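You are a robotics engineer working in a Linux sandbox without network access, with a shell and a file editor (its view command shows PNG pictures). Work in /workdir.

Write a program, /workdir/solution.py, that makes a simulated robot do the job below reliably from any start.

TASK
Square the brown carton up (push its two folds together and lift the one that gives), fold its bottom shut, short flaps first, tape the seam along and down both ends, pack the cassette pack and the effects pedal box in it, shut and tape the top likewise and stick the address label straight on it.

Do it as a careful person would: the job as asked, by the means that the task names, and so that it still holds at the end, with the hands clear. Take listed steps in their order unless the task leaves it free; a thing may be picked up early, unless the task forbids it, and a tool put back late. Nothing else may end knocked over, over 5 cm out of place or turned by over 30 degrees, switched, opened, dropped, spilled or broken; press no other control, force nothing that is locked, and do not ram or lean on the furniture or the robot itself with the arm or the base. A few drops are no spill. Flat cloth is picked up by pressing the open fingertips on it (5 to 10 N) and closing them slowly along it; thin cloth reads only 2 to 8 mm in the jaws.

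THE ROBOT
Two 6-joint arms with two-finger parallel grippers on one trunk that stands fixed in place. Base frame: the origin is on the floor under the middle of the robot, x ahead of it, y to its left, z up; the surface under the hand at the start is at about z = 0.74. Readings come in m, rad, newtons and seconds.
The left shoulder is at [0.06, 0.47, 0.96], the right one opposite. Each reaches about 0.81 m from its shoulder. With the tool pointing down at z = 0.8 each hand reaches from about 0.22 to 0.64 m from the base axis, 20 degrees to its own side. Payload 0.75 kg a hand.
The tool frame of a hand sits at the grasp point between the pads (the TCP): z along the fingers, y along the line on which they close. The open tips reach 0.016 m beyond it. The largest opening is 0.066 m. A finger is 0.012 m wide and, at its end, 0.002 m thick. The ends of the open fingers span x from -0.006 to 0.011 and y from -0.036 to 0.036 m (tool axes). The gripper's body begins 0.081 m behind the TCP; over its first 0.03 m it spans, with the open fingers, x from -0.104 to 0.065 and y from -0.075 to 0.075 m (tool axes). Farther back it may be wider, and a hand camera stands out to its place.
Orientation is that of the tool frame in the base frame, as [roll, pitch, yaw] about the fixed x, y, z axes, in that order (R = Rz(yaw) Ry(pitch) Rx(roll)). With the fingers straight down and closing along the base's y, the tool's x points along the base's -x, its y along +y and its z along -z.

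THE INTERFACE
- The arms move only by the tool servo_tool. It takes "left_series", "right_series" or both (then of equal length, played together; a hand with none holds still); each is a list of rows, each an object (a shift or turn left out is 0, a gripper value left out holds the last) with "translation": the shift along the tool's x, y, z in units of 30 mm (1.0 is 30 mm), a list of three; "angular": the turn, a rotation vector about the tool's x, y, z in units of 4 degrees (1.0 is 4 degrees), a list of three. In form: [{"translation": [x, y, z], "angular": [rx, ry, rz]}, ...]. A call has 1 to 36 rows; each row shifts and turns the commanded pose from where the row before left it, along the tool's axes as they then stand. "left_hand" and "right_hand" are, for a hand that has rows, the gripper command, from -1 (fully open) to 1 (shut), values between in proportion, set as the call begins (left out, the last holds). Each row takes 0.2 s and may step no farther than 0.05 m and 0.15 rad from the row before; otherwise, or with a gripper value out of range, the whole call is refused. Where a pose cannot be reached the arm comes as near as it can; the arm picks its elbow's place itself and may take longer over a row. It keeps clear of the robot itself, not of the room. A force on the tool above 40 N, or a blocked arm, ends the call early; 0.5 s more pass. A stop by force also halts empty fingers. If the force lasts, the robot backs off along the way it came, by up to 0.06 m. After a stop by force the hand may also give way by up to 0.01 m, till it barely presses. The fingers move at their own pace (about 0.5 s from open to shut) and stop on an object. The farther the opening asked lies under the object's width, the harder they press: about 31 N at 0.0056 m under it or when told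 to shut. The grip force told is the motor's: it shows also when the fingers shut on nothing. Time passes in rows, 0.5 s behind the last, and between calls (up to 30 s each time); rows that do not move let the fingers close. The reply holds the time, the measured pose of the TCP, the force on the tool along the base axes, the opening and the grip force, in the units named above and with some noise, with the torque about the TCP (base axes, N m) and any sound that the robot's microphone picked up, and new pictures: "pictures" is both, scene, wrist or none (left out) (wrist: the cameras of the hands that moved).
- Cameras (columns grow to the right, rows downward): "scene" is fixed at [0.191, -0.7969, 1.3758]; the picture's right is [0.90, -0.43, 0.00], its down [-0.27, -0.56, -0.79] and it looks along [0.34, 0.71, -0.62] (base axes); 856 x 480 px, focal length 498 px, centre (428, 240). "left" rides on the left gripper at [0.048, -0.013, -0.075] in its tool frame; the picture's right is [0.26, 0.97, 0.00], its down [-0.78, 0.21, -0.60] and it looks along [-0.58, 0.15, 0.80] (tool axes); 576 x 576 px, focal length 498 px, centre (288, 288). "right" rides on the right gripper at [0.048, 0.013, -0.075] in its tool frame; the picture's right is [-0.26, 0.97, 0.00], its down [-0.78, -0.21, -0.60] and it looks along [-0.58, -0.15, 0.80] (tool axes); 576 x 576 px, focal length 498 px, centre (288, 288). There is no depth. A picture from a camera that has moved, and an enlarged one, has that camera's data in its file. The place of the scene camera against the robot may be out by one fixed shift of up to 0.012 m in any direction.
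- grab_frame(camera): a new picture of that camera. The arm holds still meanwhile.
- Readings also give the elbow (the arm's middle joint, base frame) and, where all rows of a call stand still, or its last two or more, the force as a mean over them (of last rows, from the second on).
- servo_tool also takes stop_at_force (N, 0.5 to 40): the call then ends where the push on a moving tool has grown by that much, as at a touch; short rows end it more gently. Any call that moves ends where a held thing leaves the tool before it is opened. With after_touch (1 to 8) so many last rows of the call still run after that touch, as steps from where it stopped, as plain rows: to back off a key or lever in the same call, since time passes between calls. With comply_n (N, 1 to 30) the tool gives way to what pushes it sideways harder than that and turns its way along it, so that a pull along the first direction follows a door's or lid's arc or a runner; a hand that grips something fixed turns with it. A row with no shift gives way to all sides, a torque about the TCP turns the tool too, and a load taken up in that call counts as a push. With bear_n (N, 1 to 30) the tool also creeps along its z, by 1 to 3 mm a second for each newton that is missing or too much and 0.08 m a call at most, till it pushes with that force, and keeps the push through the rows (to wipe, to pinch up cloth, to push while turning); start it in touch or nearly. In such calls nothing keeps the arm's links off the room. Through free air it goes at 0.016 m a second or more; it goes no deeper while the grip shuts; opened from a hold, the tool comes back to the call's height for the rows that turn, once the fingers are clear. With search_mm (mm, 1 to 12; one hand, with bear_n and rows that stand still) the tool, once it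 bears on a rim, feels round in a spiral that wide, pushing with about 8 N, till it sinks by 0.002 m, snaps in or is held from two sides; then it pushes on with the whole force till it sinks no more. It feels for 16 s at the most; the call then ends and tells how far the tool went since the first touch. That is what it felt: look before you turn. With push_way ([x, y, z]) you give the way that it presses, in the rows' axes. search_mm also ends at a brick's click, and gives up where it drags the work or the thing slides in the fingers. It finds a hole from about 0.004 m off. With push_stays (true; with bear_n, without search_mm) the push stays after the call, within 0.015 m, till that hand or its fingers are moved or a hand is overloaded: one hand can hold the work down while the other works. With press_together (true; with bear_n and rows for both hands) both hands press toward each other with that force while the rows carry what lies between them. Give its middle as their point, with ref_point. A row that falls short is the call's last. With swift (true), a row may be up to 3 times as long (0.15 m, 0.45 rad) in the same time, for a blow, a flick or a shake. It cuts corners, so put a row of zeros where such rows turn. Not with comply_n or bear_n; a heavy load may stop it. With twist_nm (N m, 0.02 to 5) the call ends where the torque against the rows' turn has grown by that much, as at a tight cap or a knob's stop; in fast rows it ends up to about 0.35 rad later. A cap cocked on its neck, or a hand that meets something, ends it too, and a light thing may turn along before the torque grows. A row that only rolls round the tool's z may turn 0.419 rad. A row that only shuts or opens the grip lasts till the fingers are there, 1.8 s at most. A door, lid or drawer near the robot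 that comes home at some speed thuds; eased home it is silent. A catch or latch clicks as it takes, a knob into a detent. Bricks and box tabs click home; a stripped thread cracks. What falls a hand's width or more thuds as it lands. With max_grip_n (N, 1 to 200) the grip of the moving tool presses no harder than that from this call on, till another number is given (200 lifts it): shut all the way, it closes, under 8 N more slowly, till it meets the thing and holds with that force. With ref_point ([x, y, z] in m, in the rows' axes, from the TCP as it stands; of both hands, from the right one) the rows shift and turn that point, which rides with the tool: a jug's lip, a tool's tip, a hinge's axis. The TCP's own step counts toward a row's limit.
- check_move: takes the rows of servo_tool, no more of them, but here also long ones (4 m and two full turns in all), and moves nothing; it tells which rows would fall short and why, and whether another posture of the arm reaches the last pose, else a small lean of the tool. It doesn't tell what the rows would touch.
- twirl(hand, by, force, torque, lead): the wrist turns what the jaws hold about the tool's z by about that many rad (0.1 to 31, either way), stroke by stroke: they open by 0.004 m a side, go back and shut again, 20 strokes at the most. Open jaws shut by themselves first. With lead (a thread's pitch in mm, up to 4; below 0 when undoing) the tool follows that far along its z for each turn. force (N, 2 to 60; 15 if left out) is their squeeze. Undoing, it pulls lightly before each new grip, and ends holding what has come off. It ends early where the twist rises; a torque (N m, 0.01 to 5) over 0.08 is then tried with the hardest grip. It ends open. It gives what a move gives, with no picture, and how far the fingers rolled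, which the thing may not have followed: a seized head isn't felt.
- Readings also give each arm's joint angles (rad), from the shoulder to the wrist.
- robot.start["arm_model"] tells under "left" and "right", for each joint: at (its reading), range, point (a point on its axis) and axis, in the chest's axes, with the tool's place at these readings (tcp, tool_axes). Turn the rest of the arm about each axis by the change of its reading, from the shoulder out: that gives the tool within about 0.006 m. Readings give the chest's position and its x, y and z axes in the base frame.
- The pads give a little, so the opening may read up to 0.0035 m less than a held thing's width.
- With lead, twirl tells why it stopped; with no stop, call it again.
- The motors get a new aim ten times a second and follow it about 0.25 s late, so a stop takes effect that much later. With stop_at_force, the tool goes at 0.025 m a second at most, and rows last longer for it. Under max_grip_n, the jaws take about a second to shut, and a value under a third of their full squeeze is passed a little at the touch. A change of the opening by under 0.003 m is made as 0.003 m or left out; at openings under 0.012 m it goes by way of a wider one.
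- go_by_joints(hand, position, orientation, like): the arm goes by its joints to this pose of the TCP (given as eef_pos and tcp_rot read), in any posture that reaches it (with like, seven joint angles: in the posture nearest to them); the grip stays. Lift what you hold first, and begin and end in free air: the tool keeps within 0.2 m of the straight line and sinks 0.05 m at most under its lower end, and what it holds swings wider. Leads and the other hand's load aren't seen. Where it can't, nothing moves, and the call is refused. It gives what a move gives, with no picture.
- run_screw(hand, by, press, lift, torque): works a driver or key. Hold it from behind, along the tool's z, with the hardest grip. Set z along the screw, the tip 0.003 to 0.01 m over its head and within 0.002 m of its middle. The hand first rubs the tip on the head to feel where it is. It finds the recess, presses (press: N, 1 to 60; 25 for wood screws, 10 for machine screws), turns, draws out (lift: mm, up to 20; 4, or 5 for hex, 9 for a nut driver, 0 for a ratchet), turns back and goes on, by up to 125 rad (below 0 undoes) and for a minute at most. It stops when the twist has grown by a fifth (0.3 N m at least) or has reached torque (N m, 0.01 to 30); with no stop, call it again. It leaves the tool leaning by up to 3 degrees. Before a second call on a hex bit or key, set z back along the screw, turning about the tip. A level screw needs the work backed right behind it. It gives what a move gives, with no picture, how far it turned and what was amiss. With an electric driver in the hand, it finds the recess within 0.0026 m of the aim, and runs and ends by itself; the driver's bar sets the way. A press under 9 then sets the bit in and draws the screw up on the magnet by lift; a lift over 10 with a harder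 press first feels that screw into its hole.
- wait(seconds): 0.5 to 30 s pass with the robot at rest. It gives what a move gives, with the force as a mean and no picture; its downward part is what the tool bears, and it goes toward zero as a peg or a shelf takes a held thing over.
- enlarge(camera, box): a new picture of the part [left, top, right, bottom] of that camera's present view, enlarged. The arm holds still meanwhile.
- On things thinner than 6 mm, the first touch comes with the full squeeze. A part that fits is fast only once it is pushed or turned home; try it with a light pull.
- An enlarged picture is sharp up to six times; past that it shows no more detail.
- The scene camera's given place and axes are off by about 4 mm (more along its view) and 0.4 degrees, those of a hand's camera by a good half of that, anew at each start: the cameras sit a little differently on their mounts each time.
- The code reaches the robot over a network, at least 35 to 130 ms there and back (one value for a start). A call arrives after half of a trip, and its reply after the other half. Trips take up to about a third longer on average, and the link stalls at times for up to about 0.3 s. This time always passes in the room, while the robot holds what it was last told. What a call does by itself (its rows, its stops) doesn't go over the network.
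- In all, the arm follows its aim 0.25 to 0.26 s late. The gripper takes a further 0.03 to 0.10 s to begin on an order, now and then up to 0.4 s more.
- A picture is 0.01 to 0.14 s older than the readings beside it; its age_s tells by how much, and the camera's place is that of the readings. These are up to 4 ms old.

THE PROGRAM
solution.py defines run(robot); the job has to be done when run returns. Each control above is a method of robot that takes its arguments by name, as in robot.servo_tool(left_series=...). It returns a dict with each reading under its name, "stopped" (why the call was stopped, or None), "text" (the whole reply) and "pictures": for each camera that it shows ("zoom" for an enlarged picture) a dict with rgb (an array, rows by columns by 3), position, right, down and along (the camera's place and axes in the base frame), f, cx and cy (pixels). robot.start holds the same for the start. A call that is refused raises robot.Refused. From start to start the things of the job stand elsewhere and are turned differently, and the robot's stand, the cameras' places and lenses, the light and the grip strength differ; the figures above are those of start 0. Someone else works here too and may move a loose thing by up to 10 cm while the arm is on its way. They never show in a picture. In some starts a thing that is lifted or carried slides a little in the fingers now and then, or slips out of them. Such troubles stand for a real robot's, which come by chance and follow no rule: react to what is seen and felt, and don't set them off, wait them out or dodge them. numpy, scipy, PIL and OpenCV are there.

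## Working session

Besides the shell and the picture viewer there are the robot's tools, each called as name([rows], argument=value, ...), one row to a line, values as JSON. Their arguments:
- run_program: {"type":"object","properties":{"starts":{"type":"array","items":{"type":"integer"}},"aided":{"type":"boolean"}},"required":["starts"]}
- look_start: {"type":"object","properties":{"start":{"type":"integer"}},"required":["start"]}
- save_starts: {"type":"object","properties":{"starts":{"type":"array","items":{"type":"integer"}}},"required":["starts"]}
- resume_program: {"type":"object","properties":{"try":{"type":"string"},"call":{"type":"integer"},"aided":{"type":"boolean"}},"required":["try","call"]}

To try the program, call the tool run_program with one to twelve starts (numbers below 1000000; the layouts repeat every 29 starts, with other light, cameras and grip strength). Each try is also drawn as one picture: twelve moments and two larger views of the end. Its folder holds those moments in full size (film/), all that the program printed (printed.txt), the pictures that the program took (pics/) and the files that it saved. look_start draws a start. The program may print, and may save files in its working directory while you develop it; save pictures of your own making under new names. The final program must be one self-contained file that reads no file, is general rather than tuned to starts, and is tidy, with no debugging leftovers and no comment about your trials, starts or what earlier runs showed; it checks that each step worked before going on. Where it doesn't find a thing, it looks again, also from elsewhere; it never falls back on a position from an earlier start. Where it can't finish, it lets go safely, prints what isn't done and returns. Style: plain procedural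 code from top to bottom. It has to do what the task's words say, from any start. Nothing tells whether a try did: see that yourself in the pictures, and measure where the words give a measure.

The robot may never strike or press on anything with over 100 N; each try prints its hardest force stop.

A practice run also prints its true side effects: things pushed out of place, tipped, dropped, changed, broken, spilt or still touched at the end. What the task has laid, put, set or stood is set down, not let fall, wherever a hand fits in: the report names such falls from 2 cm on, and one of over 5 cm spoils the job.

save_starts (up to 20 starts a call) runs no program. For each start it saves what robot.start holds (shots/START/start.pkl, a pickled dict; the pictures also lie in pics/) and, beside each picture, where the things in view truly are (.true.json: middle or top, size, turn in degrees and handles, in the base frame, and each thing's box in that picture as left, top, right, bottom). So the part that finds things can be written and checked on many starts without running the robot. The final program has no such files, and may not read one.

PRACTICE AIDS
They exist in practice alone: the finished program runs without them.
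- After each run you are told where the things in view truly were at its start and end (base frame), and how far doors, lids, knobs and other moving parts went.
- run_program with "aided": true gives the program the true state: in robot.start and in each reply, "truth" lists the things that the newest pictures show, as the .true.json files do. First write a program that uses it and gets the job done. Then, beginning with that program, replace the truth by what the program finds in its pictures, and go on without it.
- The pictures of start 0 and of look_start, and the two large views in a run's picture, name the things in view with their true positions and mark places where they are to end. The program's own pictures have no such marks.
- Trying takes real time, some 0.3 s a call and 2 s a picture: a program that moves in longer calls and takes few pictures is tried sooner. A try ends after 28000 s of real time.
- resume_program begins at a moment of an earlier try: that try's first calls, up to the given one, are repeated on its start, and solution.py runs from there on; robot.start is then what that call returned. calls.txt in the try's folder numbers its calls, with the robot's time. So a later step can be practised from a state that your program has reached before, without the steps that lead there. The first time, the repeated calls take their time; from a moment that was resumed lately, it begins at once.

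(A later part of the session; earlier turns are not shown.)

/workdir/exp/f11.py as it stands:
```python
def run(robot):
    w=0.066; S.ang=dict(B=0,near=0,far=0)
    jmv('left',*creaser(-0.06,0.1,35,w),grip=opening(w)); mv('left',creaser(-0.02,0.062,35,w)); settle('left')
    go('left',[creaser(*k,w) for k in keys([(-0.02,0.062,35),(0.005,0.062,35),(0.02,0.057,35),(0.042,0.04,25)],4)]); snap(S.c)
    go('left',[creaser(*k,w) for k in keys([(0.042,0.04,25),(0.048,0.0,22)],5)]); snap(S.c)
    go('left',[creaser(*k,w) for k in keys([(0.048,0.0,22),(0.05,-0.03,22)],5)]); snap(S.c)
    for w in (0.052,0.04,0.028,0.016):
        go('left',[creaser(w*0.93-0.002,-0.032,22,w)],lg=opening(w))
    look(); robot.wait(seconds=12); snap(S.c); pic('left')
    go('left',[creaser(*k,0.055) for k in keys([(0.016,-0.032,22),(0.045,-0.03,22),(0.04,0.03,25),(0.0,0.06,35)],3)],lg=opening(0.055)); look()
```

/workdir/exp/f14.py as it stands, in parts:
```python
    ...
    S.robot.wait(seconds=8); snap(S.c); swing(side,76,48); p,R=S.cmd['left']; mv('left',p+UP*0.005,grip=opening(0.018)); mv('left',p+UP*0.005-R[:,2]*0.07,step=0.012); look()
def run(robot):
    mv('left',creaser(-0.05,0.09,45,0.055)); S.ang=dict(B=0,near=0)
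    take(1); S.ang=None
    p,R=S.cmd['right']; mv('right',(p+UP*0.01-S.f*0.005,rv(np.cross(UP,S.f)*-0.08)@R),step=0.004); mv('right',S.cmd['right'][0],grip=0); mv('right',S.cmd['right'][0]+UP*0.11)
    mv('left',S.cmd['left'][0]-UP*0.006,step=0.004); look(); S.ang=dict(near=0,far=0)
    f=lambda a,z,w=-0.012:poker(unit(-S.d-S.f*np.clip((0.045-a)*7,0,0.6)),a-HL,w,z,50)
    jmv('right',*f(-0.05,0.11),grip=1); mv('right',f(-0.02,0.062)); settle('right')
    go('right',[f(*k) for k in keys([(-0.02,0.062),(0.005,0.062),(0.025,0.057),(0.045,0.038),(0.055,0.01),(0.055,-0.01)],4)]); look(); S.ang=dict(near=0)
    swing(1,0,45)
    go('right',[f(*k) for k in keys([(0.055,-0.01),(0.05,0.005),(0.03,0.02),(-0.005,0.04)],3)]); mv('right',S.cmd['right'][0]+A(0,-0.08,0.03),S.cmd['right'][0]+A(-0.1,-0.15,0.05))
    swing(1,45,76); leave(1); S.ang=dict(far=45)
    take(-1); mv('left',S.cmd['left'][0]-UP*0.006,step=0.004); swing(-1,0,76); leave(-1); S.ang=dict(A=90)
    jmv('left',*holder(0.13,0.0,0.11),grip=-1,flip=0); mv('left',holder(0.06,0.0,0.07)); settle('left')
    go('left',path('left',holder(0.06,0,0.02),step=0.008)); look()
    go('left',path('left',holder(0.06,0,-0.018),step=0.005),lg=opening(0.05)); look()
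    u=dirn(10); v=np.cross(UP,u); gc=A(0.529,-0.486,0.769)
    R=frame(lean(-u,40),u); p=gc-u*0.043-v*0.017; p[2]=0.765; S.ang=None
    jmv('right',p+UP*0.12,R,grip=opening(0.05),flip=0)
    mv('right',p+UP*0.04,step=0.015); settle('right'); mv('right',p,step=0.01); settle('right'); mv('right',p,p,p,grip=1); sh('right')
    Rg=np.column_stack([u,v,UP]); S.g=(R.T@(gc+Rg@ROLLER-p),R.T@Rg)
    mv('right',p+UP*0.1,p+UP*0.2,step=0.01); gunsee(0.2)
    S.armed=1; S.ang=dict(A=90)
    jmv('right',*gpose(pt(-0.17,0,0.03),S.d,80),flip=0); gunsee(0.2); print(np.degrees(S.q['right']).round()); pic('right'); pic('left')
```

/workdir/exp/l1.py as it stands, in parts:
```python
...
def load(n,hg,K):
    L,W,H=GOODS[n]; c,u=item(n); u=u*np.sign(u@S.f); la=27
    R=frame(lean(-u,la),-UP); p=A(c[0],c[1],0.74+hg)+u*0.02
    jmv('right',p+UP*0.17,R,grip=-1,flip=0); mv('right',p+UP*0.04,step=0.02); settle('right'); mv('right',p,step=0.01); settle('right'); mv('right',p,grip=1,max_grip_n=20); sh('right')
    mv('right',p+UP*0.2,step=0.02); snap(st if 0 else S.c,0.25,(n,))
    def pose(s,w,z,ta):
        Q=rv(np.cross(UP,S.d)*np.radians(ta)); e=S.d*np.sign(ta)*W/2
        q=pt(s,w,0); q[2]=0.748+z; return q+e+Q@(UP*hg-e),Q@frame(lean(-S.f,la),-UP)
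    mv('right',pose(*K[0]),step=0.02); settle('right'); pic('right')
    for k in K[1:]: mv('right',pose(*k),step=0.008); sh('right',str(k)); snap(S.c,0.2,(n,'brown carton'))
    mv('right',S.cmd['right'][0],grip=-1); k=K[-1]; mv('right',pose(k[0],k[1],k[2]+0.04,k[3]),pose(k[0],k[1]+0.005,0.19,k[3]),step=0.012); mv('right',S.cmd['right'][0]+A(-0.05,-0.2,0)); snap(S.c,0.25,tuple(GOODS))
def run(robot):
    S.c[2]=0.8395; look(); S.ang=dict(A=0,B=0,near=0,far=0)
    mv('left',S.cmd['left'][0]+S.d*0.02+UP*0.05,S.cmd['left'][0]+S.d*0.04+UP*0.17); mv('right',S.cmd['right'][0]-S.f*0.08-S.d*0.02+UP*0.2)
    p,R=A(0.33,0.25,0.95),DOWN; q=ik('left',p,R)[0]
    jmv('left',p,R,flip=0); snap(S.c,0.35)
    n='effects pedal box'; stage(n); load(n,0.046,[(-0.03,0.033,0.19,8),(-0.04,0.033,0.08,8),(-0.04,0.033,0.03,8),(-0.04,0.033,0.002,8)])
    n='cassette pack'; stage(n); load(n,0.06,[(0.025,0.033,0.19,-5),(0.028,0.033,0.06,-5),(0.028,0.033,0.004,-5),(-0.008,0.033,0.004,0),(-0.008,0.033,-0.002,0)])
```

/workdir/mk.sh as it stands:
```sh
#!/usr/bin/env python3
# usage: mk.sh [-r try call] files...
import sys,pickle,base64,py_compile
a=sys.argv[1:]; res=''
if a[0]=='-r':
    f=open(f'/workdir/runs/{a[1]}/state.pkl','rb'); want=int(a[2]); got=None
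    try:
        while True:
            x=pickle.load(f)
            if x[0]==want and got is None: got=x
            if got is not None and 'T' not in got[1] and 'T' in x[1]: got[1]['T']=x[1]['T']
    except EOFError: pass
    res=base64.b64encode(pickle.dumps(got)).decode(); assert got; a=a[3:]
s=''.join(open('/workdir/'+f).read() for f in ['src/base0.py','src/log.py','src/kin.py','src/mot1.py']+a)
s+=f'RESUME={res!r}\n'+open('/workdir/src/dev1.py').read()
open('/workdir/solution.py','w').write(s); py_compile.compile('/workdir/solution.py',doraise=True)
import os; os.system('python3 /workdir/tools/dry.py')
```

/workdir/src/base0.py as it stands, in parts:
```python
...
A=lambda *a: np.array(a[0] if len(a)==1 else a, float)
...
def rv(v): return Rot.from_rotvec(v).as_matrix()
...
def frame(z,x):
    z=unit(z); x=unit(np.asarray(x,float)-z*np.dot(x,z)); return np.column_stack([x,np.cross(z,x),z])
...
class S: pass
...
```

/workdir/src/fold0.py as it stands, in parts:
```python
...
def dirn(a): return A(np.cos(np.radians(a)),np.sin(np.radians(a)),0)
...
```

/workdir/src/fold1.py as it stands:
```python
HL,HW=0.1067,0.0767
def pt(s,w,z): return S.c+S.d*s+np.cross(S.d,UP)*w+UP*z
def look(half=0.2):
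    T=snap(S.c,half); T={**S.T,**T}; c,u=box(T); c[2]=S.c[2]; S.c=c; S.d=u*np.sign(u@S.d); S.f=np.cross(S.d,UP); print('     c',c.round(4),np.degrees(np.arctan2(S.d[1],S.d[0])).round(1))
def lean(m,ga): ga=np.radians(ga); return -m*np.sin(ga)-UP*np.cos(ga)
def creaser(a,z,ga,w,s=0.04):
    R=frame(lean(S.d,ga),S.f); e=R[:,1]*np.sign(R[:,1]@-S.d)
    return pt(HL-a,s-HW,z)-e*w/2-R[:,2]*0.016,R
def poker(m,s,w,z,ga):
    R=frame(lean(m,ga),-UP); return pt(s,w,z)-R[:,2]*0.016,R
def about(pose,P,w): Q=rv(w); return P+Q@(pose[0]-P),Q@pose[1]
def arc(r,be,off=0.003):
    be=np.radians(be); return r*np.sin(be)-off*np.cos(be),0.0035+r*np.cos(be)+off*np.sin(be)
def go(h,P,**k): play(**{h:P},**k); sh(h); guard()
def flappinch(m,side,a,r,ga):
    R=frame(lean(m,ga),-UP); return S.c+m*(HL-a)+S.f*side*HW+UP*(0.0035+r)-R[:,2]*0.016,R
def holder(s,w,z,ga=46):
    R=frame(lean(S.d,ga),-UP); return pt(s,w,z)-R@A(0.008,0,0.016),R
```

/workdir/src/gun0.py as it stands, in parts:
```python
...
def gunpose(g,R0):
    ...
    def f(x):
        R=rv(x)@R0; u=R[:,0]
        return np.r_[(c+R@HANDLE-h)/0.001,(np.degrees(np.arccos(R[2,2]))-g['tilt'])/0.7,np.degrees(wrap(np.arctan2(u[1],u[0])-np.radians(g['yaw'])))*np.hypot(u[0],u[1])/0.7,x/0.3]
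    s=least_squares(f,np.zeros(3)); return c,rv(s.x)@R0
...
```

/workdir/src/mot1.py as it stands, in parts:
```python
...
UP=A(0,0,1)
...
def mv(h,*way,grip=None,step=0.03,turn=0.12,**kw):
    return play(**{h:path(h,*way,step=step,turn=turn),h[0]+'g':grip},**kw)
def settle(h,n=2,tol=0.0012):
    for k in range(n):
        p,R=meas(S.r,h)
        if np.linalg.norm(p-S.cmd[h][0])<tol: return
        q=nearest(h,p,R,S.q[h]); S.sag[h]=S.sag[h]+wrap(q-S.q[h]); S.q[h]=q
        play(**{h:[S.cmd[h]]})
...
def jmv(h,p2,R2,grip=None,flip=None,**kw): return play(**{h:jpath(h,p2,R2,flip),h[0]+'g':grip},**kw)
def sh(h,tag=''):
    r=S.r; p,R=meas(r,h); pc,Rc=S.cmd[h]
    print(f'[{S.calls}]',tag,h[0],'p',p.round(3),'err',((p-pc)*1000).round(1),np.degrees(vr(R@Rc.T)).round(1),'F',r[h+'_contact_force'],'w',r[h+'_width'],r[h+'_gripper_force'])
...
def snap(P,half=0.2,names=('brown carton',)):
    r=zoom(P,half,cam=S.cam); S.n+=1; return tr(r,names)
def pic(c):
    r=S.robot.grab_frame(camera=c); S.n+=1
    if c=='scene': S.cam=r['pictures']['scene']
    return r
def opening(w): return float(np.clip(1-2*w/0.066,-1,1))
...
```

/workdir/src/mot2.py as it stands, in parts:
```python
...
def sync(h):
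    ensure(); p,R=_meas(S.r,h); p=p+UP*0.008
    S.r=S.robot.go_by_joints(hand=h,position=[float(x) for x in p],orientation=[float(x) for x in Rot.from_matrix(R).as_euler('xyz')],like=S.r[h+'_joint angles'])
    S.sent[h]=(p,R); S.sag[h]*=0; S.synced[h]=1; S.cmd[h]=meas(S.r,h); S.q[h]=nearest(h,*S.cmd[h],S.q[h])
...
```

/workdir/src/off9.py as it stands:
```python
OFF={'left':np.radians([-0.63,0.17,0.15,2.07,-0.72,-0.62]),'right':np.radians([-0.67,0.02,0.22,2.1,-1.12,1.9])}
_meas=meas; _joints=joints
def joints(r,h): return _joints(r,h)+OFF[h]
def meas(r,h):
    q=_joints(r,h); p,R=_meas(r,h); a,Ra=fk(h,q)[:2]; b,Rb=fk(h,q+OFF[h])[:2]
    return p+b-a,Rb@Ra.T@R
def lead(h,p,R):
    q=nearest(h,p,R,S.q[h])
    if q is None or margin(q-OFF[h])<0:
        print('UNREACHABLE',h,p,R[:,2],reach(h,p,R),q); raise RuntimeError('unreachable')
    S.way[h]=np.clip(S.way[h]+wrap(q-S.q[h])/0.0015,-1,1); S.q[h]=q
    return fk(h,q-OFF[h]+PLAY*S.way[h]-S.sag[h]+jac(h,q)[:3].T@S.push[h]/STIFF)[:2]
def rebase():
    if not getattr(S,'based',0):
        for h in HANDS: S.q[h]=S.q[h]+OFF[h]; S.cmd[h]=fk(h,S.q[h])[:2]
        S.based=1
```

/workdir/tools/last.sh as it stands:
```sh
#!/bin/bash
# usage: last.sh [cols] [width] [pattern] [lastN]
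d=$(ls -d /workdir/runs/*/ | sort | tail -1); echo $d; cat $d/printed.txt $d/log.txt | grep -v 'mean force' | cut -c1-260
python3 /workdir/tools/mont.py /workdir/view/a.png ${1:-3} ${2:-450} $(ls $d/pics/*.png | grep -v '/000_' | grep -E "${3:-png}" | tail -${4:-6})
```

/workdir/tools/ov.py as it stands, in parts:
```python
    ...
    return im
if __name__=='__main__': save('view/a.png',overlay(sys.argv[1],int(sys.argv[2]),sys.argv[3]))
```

```bash
cd /workdir; cat > tools/mont.py <<'E'
import cv2, numpy as np, sys
def mont(ims, cols, w=None):
    w=w or 450; h=int(w*0.5625); W=w*cols
    ims=[cv2.resize(i,(max(1,int(i.shape[1]*h/i.shape[0])),h),interpolation=cv2.INTER_AREA) for i in ims]
    rows=[[]]
    for i in ims:
        if sum(x.shape[1] for x in rows[-1])+i.shape[1]>W+8 and rows[-1]: rows.append([])
        rows[-1].append(i)
    rows=[np.hstack(r) for r in rows]; W=max(r.shape[1] for r in rows)
    return np.vstack([np.pad(r,((0,0),(0,W-r.shape[1]),(0,0))) for r in rows])
if __name__=='__main__':
    out=sys.argv[1]; cols=int(sys.argv[2]); w=int(sys.argv[3])
    ims=[]
    for p in sys.argv[4:]:
        i=cv2.imread(p); cv2.putText(i,p.split('/')[-1][:-4],(5,28),0,0.9,(0,255,255),2); ims.append(i)
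    cv2.imwrite(out,mont(ims,cols,w or None))
E
python3 - <<'E'
a=open('/workdir/exp/f11.py').read().split('\n',1)[1]
b=open('/workdir/exp/f14.py').read(); pre,body=b.split('def run(robot):\n')
body=body.replace("gc=A(0.529,-0.486,0.769)","gc=A(S.T['red tape gun']['centre'])").replace("u=dirn(10)","u=dirn(11)")
open('/workdir/exp/u1.py','w').write(pre+'''def run(robot):
    look(); S.ang=dict(A=0,B=0,near=0,far=0); sync('right'); sync('left'); S.robot.servo_tool(right_series=[{}],max_grip_n=200); S.robot.servo_tool(left_series=[{}],max_grip_n=200)
    R=frame(lean(-S.d,0),S.d); p=pt(-0.045,-HW,-0.007)-R[:,2]*0.016
    jmv('right',p+UP*0.12,R,grip=0,flip=0); mv('right',p+UP*0.09); settle('right')
    mv('right',(p,R),step=0.015); settle('right'); mv('right',p,grip=1); look()
    mv('right',(p-UP*0.01+S.f*0.005,rv(np.cross(UP,S.f)*0.08)@R),step=0.004); sh('right'); look()
'''+a.replace("jmv('left',*creaser(-0.06,0.1,35,w),grip=opening(w))","jmv('left',*creaser(-0.06,0.1,35,w),grip=opening(w),flip=0)")+body)
E
./mk.sh -r 083_start9 367 src/off9.py src/mot2.py src/fold0.py src/fold1.py src/gun0.py exp/u1.py | cut -c1-300
```

```text
  near mv('right',(p,R),step=0.015); settle('right'); mv( | Rcam/near:-1
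  near mv('right',(p,R),step=0.015); settle('right'); mv( | Rcam/near:-1 Rf+/near:-1 Rf-/near:-0 Rf+tip/wnear:1 Rf-tip/wnear:1
  near mv('right',(p-UP*0.01+S.f*0.005,rv(np.cross(UP,S.f | Rf-/near:-2 Rf-tip/wnear:-2 Rbody/near:-1 Rf+tip/wnear:1 Rf+/near:2
  near go('left',[creaser(w*0.93-0.002,-0.032,22,w)],lg=o | Lf-tip/wA:-0
  near go('left',[creaser(w*0.93-0.002,-0.032,22,w)],lg=o | Lf-tip/wA:-0
  near go('left',[creaser(w*0.93-0.002,-0.032,22,w)],lg=o | Lf-tip/wA:-0
  near go('left',[creaser(w*0.93-0.002,-0.032,22,w)],lg=o | Lf-tip/wA:-0 Lf+tip/wA:1
  near go('right',[f(*k) for k in keys([(-0.02,0.062),(0. | Rbody/near:1 Rf-/wB:4 Rf+/wB:4
  near go('right',[f(*k) for k in keys([(0.055,-0.01),(0. | Rbody/near:3
  near swing(1,45,76); leave(1); S.ang=dict(far=45) | Lf-tip/wA:1
  near swing(1,45,76); leave(1); S.ang=dict(far=45) | Lf-tip/wA:0
  near take(-1); mv('left',S.cmd['left'][0]-UP*0.006,step | Lf+tip/wA:0
  near take(-1); mv('left',S.cmd['left'][0]-UP*0.006,step | Lf+tip/wA:0
  near go('left',path('left',holder(0.06,0,-0.018),step=0 | Lf+/A:2 Lf-/A:2
DRY FAIL []
     c [ 0.4455 -0.1355  0.8395] 129.0
     c [ 0.4455 -0.1355  0.8395] 129.0
     c [ 0.4455 -0.1355  0.8395] 129.0
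  File "<string>", line 415, in run
  File "<string>", line 392, in run
    return func(*args, **kwargs)
    raise ValueError("Residuals are not finite in the initial point.")
ValueError: Residuals are not finite in the initial point.<string>:325: RuntimeWarning: invalid value encountered in arccos
```

```bash
cd /workdir; sed -i 's/np.arccos(R\[2,2\])/np.arccos(np.clip(R[2,2],-1,1))/' src/gun0.py
./mk.sh -r 083_start9 367 src/off9.py src/mot2.py src/fold0.py src/fold1.py src/gun0.py exp/u1.py | tail -4| cut -c1-300
```

```text
  near go('left',path('left',holder(0.06,0,-0.018),step=0 | Lf+/A:2 Lf-/A:2
  near jmv('right',*gpose(pt(-0.17,0,0.03),S.d,80),flip=0 | Rplate/table:2 Rroll3/table:3
dry ok
[-52.  31. 113.  -1. -44.   1.] [-73.  35. 105. -33. -44.  21.] [ -1. -27. 130.  41.  38. -69.]
```

```bash
cd /workdir; sed -i 's/gpose(pt(-0.17,0,0.03),S.d,80)/gpose(pt(-0.17,0,0.11),S.d,80)/' exp/u1.py
./mk.sh -r 083_start9 367 src/off9.py src/mot2.py src/fold0.py src/fold1.py src/gun0.py exp/u1.py | tail -3| cut -c1-300
```

```text
  near go('left',path('left',holder(0.06,0,-0.018),step=0 | Lf+/A:2 Lf-/A:2
dry ok
[-52.  31. 113.  -1. -44.   1.] [-73.  35. 105. -33. -44.  21.] [ -1. -28. 116.  32.  51. -55.]
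```

resume_program(try="083_start9", call=367, aided=true)

```text
start 9: the program ran to its end; ended at 780 s after 51 calls; force stops 0; side effects: post carton left is still touched; post carton left top is still touched; post carton right top is still touched; picture: runs/084_start9/film.png
truly, at the start (base frame, m): brown carton middle [0.49, -0.055, 0.742], turned -90.0 degrees; cassette pack middle [0.548, 0.108, 0.775], turned 164.0 degrees; brown carton inside top [0.445, -0.055, 0.818], turned -90.0 degrees; effects pedal box middle [0.387, 0.18, 0.764], turned -94.0 degrees; address label middle [0.62, 0.24, 0.815], turned -90.0 degrees; brown carton back bottom flap middle [0.401, -0.205, 0.751], turned to 0.0 degrees (shut 90.0, open 0.0); brown carton front bottom flap middle [0.401, -0.055, 0.742], turned to 0.0 degrees (shut 90.0, open 0.0); brown carton back wall middle [0.49, -0.205, 0.751], turned to 178.0 degrees (shut 90.0, open 0.0); brown carton left bottom flap middle [0.405, -0.025, 0.748], turned to 0.0 degrees (shut 90.0, open 0.0); brown carton left wall middle [0.49, -0.025, 0.748], turned to 2.0 degrees (shut 90.0, open 0.0); brown carton back top flap middle [0.579, -0.205, 0.751], turned to 0.0 degrees (shut 90.0, open 0.0); brown carton front top flap middle [0.579, -0.055, 0.742], turned to 0.0 degrees (shut 90.0, open 0.0); brown carton left top flap middle [0.575, -0.025, 0.748], turned to 0.0 degrees (shut 90.0, open 0.0); label feeder middle [0.646, 0.24, 0.777], turned -90.0 degrees; red tape gun middle [0.529, -0.486, 0.769], turned 10.0 degrees
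truly, at the end (base frame, m): brown carton middle [0.427, -0.177, 0.792], turned 86.0 degrees; cassette pack middle [0.511, -0.173, 0.78], turned 1.0 degrees; brown carton inside top [0.503, -0.182, 0.748], turned 86.0 degrees; effects pedal box middle [0.512, -0.23, 0.771], turned -1.0 degrees; address label middle [0.62, 0.24, 0.815], turned -90.0 degrees; brown carton right top flap middle [0.511, -0.075, 0.877], turned to 2.8 degrees (shut 90.0, open 0.0); brown carton left top flap middle [0.497, -0.285, 0.877], turned to 2.1 degrees (shut 90.0, open 0.0); brown carton left wall middle [0.497, -0.287, 0.792], turned to 88.5 degrees (shut 90.0, open 0.0); brown carton right wall middle [0.511, -0.073, 0.792], turned to 88.5 degrees (shut 90.0, open 0.0); brown carton left bottom flap middle [0.498, -0.248, 0.745], turned to 89.7 degrees (shut 90.0, open 0.0); brown carton back top flap middle [0.581, -0.183, 0.881], turned to -1.3 degrees (shut 90.0, open 0.0); brown carton back wall middle [0.58, -0.183, 0.792], turned to 91.5 degrees (shut 90.0, open 0.0); brown carton back bottom flap middle [0.542, -0.181, 0.742], turned to 90.0 degrees (shut 90.0, open 0.0); brown carton front top flap middle [0.439, -0.177, 0.879], turned to 18.1 degrees (shut 90.0, open 0.0); brown carton right bottom flap middle [0.509, -0.112, 0.745], turned to 89.7 degrees (shut 90.0, open 0.0); red tape gun middle [0.532, -0.488, 0.769], turned 11.0 degrees
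truly, parts that move: brown carton back bottom flap turns from 90 (shut) to 0 (open) degrees: 0 at the start, 0 to 90.2 on the way, 90 at the end; brown carton front bottom flap turns from 90 (shut) to 0 (open) degrees: 0 at the start, 0 to 90.2 on the way, 90 at the end; brown carton back wall turns from 90 (shut) to 0 (open) degrees: 178 at the start, 91.5 to 178 on the way, 91.5 at the end; brown carton left bottom flap turns from 90 (shut) to 0 (open) degrees: 0 at the start, 0 to 89.9 on the way, 89.7 at the end; brown carton left wall turns from 90 (shut) to 0 (open) degrees: 2 at the start, 2 to 88.5 on the way, 88.5 at the end; brown carton back top flap turns from 90 (shut) to 0 (open) degrees: 0 at the start, -1.4 to 1.2 on the way, -1.3 at the end; brown carton front top flap turns from 90 (shut) to 0 (open) degrees: 0 at the start, -0.1 to 40.7 on the way, 18.1 at the end; brown carton left top flap turns from 90 (shut) to 0 (open) degrees: 0 at the start, 0 to 2.1 on the way, 2.1 at the end
```

```bash
cd /workdir; tools/last.sh 4 420 zoom 16 | grep -v '^ *c \[' | sed -E 's/(bb|fb|lb|rb|bw|lw|rw)=-?[0-9]+ //g; s/brown carton//' | cut -c1-130
```

```text
/workdir/runs/084_start9/
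   T[368]:  [0.391, -0.171, 0.792] yaw 125.0 tilt 90 | bt=-1 ft=18 lt=1 rt=-0 
   T[381]:  [0.408, -0.16, 0.792] yaw 127.0 tilt 90 | bt=-1 ft=18 lt=1 rt=-0 
[382]  r p [ 0.42  -0.199  0.84 ] err [0.  4.2 1.9] [ 0.6  0.  -0.4] F [-4.0, -3.2, 5.4] w 0.0 24.8
   T[383]:  [0.408, -0.16, 0.792] yaw 127.0 tilt 90 | bt=-1 ft=26 lt=1 rt=-0 
[386]  l p [ 0.376 -0.054  0.888] err [-2.3 -0.   7.6] [-0.2  0.1 -0.1] F [-10.9, 14.6, 7.0] w 0.0648 0.0
   T[387]:  [0.432, -0.193, 0.792] yaw 127.0 tilt 90 | bt=-1 ft=27 lt=1 rt=3 
[388]  l p [ 0.379 -0.059  0.849] err [-3.3 -0.5  7.4] [-0.3 -0.1 -0.1] F [-11.4, 15.4, 5.9] w 0.0646 0.0
   T[389]:  [0.436, -0.2, 0.792] yaw 126.0 tilt 90 | bt=-1 ft=27 lt=1 rt=3 
[390]  l p [ 0.381 -0.062  0.819] err [-2.3 -1.5  6.8] [-0.5 -0.1 -0. ] F [-5.0, 5.4, 9.0] w 0.0644 0.0
   T[391]:  [0.437, -0.203, 0.792] yaw 126.0 tilt 90 | bt=-1 ft=27 lt=1 rt=2 
[392]  l p [ 0.383 -0.064  0.819] err [-1.8 -1.3  6.2] [-0.7 -0.4 -0.4] F [-9.1, 12.9, 4.2] w 0.0517 0.2
[393]  l p [ 0.381 -0.061  0.819] err [-0.3 -2.9  4. ] [-0.5 -0.4 -0.4] F [4.4, -8.4, 3.0] w 0.0396 0.1
[394]  l p [ 0.376 -0.055  0.816] err [-1.6 -1.2 -0.8] [-0.1  0.1 -0.1] F [4.3, -6.9, -1.0] w 0.0275 0.0
[395]  l p [ 0.373 -0.048  0.81 ] err [-2.1  1.  -9. ] [ 0.6  0.5 -0.2] F [6.6, -8.2, -2.3] w 0.0156 0.0
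   T[396]:  [0.437, -0.203, 0.792] yaw 126.0 tilt 90 | bt=-1 ft=27 lt=1 rt=-1 
   T[398]:  [0.437, -0.203, 0.792] yaw 126.0 tilt 90 | bt=-1 ft=27 lt=1 rt=-1 
[400]  l p [ 0.387 -0.066  0.889] err [-0.1 -0.5 -8. ] [ 0.7  0.2 -0.1] F [4.7, -8.0, -1.2] w 0.0546 0.1
   T[401]:  [0.458, -0.237, 0.792] yaw 123.0 tilt 90 | bt=-1 ft=26 lt=1 rt=1 
[-45.  45.  84.  24. -31. -19.]
[408]  l p [ 0.536 -0.075  0.904] err [ 0.6 -0.6  1.3] [-0.3  0.2 -0.1] F [-6.3, 7.7, 1.9] w 0.0 25.0
   T[413]:  [0.456, -0.235, 0.792] yaw 108.0 tilt 90 | bt=-1 ft=18 lt=1 rt=1 
[418]  r p [ 0.545 -0.301  0.846] err [  8.5 -26.9   6.7] [-1.6 -1.2 -1.6] F [0.2, -17.6, 6.9] w 0.0 25.9
Traceback (most recent call last):
  File "solution.py", line 415, in run
    try: _run(p)
         ~~~~^^^
  File "solution.py", line 379, in run
    go('right',[f(*k) for k in keys([(-0.02,0.062),(0.005,0.062),(0.025,0.057),(0.045,0.038),(0.055,0.01),(0.055,-0.01)],4)]); loo
    ~~^^^^^^^^^^^^^^^^^^^^^^^^^^^^^^^^^^^^^^^^^^^^^^^^^^^^^^^^^^^^^^^^^^^^^^^^^^^^^^^^^^^^^^^^^^^^^^^^^^^^^^^^^^^^^^^^^^^^^^^
  File "solution.py", line 314, in go
    def go(h,P,**k): play(**{h:P},**k); sh(h); guard()
                                               ~~~~~^^
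  File "solution.py", line 288, in guard
    if S.r['stopped'] or np.linalg.norm(meas(S.r,h)[0]-S.cmd[h][0])>lim: raise RuntimeError('lag')
                                                                         ^^^^^^^^^^^^^^^^^^^^^^^^^
RuntimeError: lag
```

View /workdir/view/a.png

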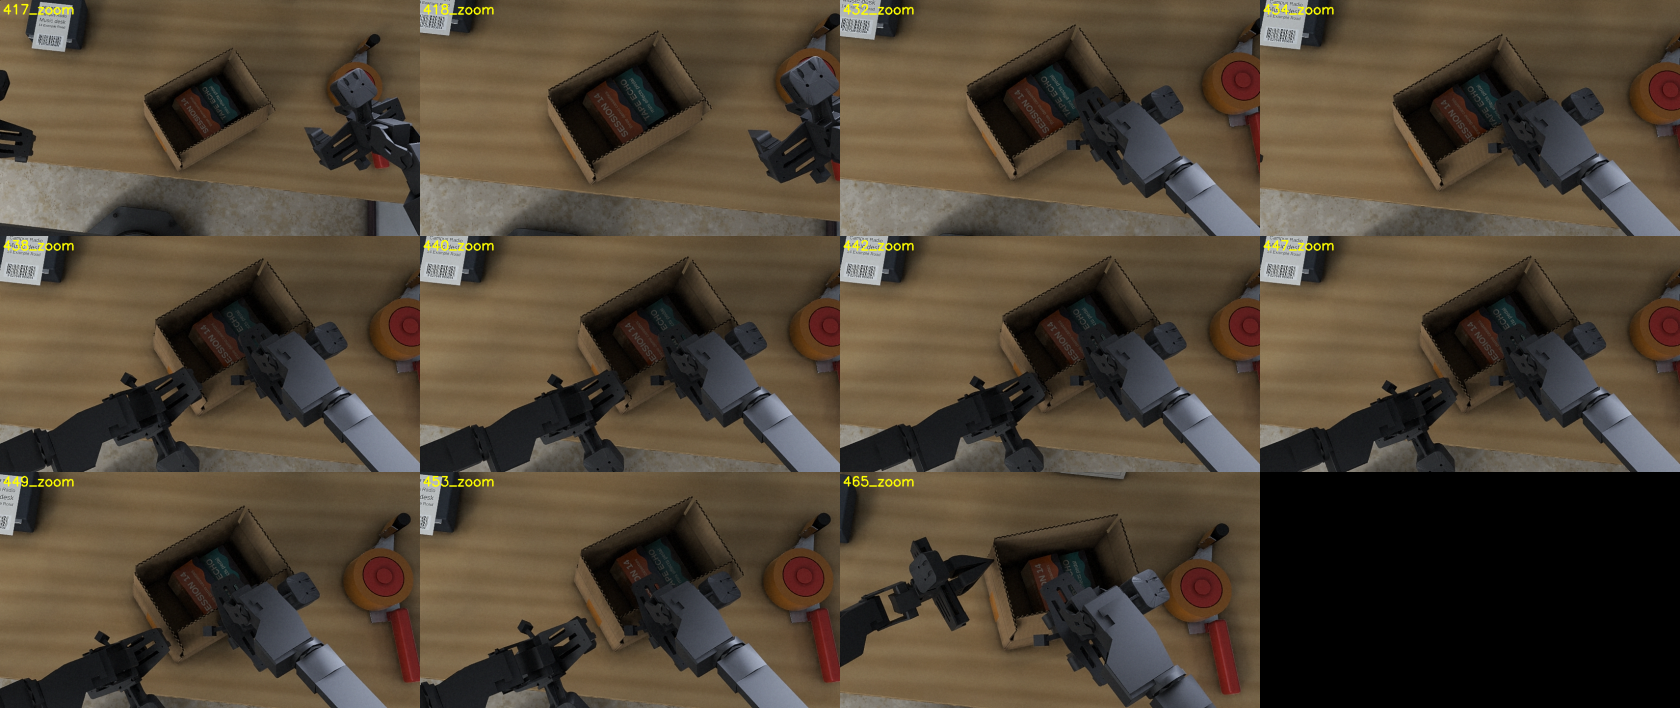

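```bash
cd /workdir; ls runs/084_start9/pics/*.png | sed 's/.*\///' | tr '\n' ' ' | tail -c 500; echo; for r in 083 084; do grep -E '^(28[5-9]|30[4-7]|32[5-9]|34[1-4]|36[3-8]) ' runs/${r}_start9/calls.txt | cut -d' ' -f1,2 | tr '\n' ';'; echo; done; python3 tools/mont.py view/a.png 4 420 $(ls runs/084_start9/pics/*zoom.png | tail -22 | head -12)
```

```text
417_zoom.png 418_zoom.png 432_zoom.png 434_zoom.png 438_zoom.png 440_zoom.png 442_zoom.png 447_zoom.png 449_zoom.png 450_left.png 453_zoom.png 465_zoom.png 
285 576.5;286 578.7;287 578.8;288 578.9;289 581.0;304 610.2;305 610.3;306 614.4;307 616.4;325 637.3;326 641.3;327 643.3;328 643.4;329 649.3;341 671.9;342 672.0;343 675.0;344 677.0;363 697.9;364 699.0;365 703.0;366 705.0;367 705.0;
285 576.5;286 578.7;287 578.8;288 578.9;289 581.0;304 610.8;305 610.8;306 614.9;307 616.9;325 638.0;326 642.0;327 644.0;328 644.1;329 650.0;341 672.6;342 672.7;343 675.7;344 677.7;363 698.7;364 699.7;365 703.7;366 705.7;367 705.8;368 705.9;
```

View /workdir/view/a.png

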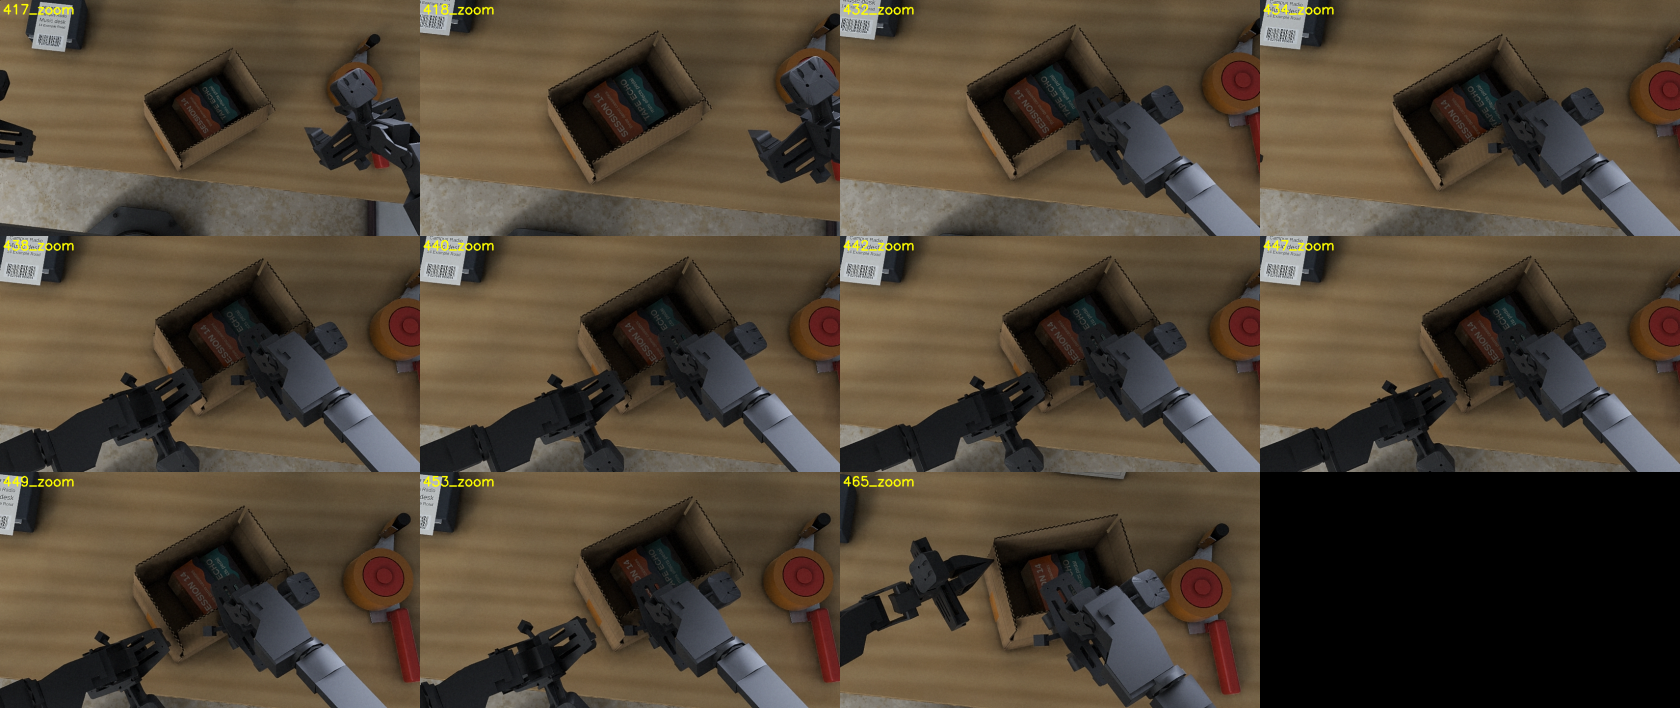

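```bash
cd /workdir; diff <(cut -d' ' -f1,2 runs/083_start9/calls.txt | awk 'NR>1{print $1,$2-p} {p=$2}' | sed -n '286,367p') <(cut -d' ' -f1,2 runs/084_start9/calls.txt | awk 'NR>1{print $1,$2-p} {p=$2}' | sed -n '286,367p') | grep '^[<>]' | awk '{printf "%s%s:%.1f ",$1,$2,$3}'; ls runs/084_start9/film runs/084_start9; python3 tools/mont.py view/a.png 4 420 $(ls runs/084_start9/film/*.png | head -8)
```

```text
<301:1.4 <302:1.4 >301:1.5 >302:1.9 <305:0.1 >305:0.0 <309:0.7 >309:0.9 <311:0.9 <312:1.3 >311:0.8 >312:1.4 <317:0.7 >317:0.8 <319:3.5 <320:0.0 <321:2.1 >319:3.4 >320:0.1 >321:2.0 <324:0.0 <325:1.1 >324:0.1 >325:1.0 <331:0.7 <332:0.8 >331:0.8 >332:0.7 <335:2.0 <336:7.1 >335:2.1 >336:7.0 <352:0.0 <353:2.7 >352:0.1 >353:2.6 <355:0.0 <356:4.1 <357:0.0 <358:2.3 <359:0.0 <360:1.5 <361:0.0 <362:0.9 <363:0.0 <364:1.1 >355:0.1 >356:4.0 >357:0.1 >358:2.2 >359:0.1 >360:1.4 >361:0.1 >362:0.8 >363:0.1 >364:1.0 <367:0.0 >367:0.1 >368:0.1 runs/084_start9:
calls.txt
film
film.png
log.txt
pics
printed.txt
solution.py
state.pkl

runs/084_start9/film:
00_579s.png
01_611s.png
02_611s.png
03_644s.png
04_644s.png
05_679s.png
06_679s.png
07_714s.png
08_714s.png
09_753s.png
10_753s.png
11_780s.png
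```

View /workdir/view/a.png

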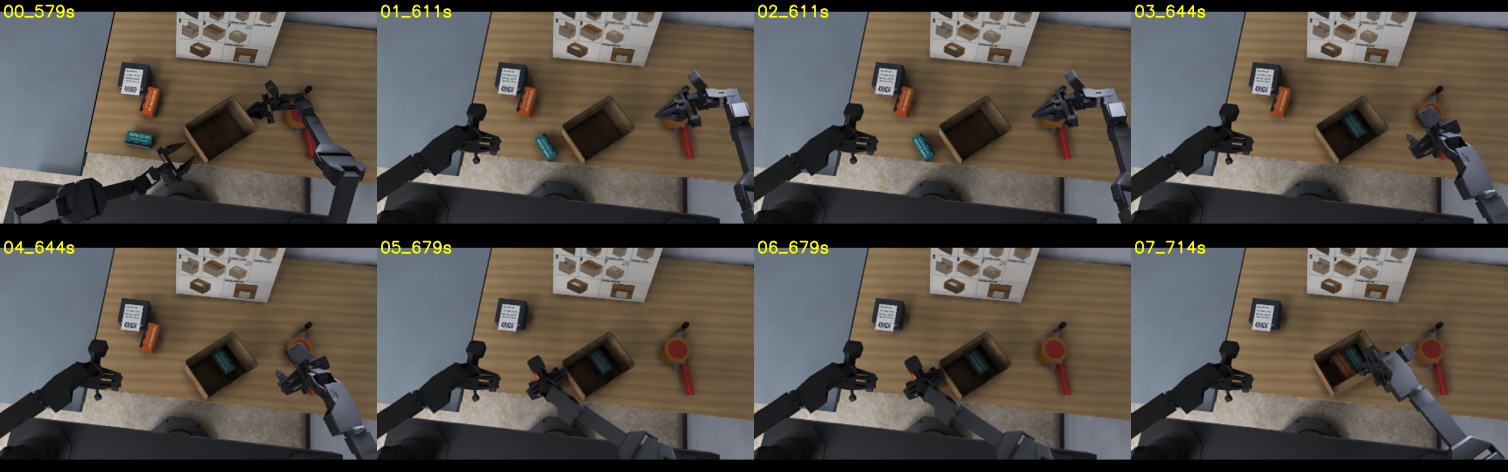

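```bash
cd /workdir; python3 - <<'E'
s=open('/workdir/exp/l1.py').read()
s=s.replace("def pose(s,w,z,ta):","def pose(s,w,z,ta,la=27):").replace("Q=rv(np.cross(UP,S.d)*np.radians(ta));","Q=rv(np.cross(UP,S.d)*np.radians(ta));")
s=s.replace("[(-0.03,0.033,0.19,8),(-0.04,0.033,0.08,8),(-0.04,0.033,0.03,8),(-0.04,0.033,0.002,8)]","[(-0.03,0.035,0.19,8,15),(-0.04,0.035,0.04,8,15),(-0.04,0.035,0.012,8),(-0.04,0.035,0.001,8)]")
s=s.replace("[(0.025,0.033,0.19,-5),(0.028,0.033,0.06,-5),(0.028,0.033,0.004,-5),(-0.008,0.033,0.004,0),(-0.008,0.033,-0.002,0)]","[(0.025,0.035,0.19,-5,15),(0.028,0.035,0.03,-5,15),(0.028,0.035,0.006,-5),(-0.008,0.035,0.006,0),(-0.008,0.035,-0.002,0)]")
s=s.replace("settle('right'); pic('right')","").replace("; snap(S.c,0.2,(n,'brown carton'))","").replace("max_grip_n=20","max_grip_n=200").replace("def run(robot):","def run1(robot):")
s=s.replace("mv('right',p+UP*0.04,step=0.02); settle('right'); mv('right',p,step=0.01); settle('right');","mv('right',p+UP*0.04,step=0.02); mv('right',p,step=0.01);").replace("    S.c[2]=0.8395;","    sync('left'); sync('right'); S.c[2]=0.8395;")
u=open('/workdir/exp/u1.py').read().replace("    look(); S.ang=dict(A=0,B=0,near=0,far=0); sync('right'); sync('left'); S.robot.servo_tool(right_series=[{}],max_grip_n=200); S.robot.servo_tool(left_series=[{}],max_grip_n=200)","    run1(robot); look()")
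open('/workdir/exp/u2.py','w').write(s+u)
E
./mk.sh -r 082_start9 287 src/off9.py src/mot2.py src/fold0.py src/fold1.py src/gun0.py exp/u2.py | grep -v tip/w | cut -c1-200
```

```text
  near run1(robot); look() | Rdummy/far:0
  near run1(robot); look() | Rdummy/far:0
  near mv('right',(p,R),step=0.015); settle('right'); mv( | Rcam/near:-1
  near go('right',[f(*k) for k in keys([(-0.02,0.062),(0. | Rbody/near:1 Rf-/wB:4 Rf+/wB:4
  near go('right',[f(*k) for k in keys([(0.055,-0.01),(0. | Rbody/near:3
  near go('left',path('left',holder(0.06,0,-0.018),step=0 | Lf+/A:2 Lf-/A:2
dry ok
[-52.  31. 113.  -1. -44.   1.] [-73.  35. 105. -33. -44.  21.] [ -1. -28. 116.  32.  51. -55.]
```

resume_program(try="082_start9", call=287, aided=true)

```text
start 9: the program ran to its end; ended at 856 s after 156 calls; force stops 0; side effects: post carton back top is still touched; post carton front top is still touched; post gun is still touched; picture: runs/085_start9/film.png
truly, at the start (base frame, m): brown carton middle [0.49, -0.055, 0.742], turned -90.0 degrees; cassette pack middle [0.548, 0.108, 0.775], turned 164.0 degrees; brown carton inside top [0.445, -0.055, 0.818], turned -90.0 degrees; effects pedal box middle [0.387, 0.18, 0.764], turned -94.0 degrees; address label middle [0.62, 0.24, 0.815], turned -90.0 degrees; brown carton back bottom flap middle [0.401, -0.205, 0.751], turned to 0.0 degrees (shut 90.0, open 0.0); brown carton front bottom flap middle [0.401, -0.055, 0.742], turned to 0.0 degrees (shut 90.0, open 0.0); brown carton back wall middle [0.49, -0.205, 0.751], turned to 178.0 degrees (shut 90.0, open 0.0); brown carton left bottom flap middle [0.405, -0.025, 0.748], turned to 0.0 degrees (shut 90.0, open 0.0); brown carton left wall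 middle [0.49, -0.025, 0.748], turned to 2.0 degrees (shut 90.0, open 0.0); brown carton back top flap middle [0.579, -0.205, 0.751], turned to 0.0 degrees (shut 90.0, open 0.0); brown carton front top flap middle [0.579, -0.055, 0.742], turned to 0.0 degrees (shut 90.0, open 0.0); brown carton left top flap middle [0.575, -0.025, 0.748], turned to 0.0 degrees (shut 90.0, open 0.0); label feeder middle [0.646, 0.24, 0.777], turned -90.0 degrees; red tape gun middle [0.529, -0.486, 0.769], turned 10.0 degrees
truly, at the end (base frame, m): brown carton middle [0.388, -0.187, 0.792], turned 129.0 degrees; cassette pack middle [0.46, -0.131, 0.778], turned 40.0 degrees; address label middle [0.62, 0.24, 0.815], turned -90.0 degrees; brown carton right top flap middle [0.404, -0.084, 0.832], turned to 100.5 degrees (shut 90.0, open 0.0); brown carton front top flap middle [0.418, -0.163, 0.843], turned to 90.3 degrees (shut 90.0, open 0.0); red tape gun middle [0.57, -0.293, 1.093], turned -48.0 degrees; brown carton back top flap middle [0.477, -0.113, 0.843], turned to 90.3 degrees (shut 90.0, open 0.0); brown carton right wall middle [0.38, -0.055, 0.792], turned to 89.2 degrees (shut 90.0, open 0.0); brown carton back wall middle [0.506, -0.089, 0.792], turned to 90.8 degrees (shut 90.0, open 0.0); brown carton left top flap middle [0.49, -0.191, 0.839], turned to 90.0 degrees (shut 90.0, open 0.0); brown carton left wall middle [0.515, -0.221, 0.792], turned to 89.2 degrees (shut 90.0, open 0.0); label feeder middle [0.646, 0.24, 0.777], turned -90.0 degrees
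truly, parts that move: brown carton back bottom flap turns from 90 (shut) to 0 (open) degrees: 0 at the start, 0 to 90.2 on the way, 90 at the end; brown carton front bottom flap turns from 90 (shut) to 0 (open) degrees: 0 at the start, 0 to 90.2 on the way, 90 at the end; brown carton back wall turns from 90 (shut) to 0 (open) degrees: 178 at the start, 90.8 to 178 on the way, 90.8 at the end; brown carton left bottom flap turns from 90 (shut) to 0 (open) degrees: 0 at the start, 0 to 89.9 on the way, 89.7 at the end; brown carton left wall turns from 90 (shut) to 0 (open) degrees: 2 at the start, 2 to 89.2 on the way, 89.2 at the end; brown carton back top flap turns from 90 (shut) to 0 (open) degrees: 0 at the start, -0.3 to 90.3 on the way, 90.3 at the end; brown carton front top flap turns from 90 (shut) to 0 (open) degrees: 0 at the start, -0.4 to 90.3 on the way, 90.3 at the end; brown carton left top flap turns from 90 (shut) to 0 (open) degrees: 0 at the start, 0 to 105.2 on the way, 90 at the end
```

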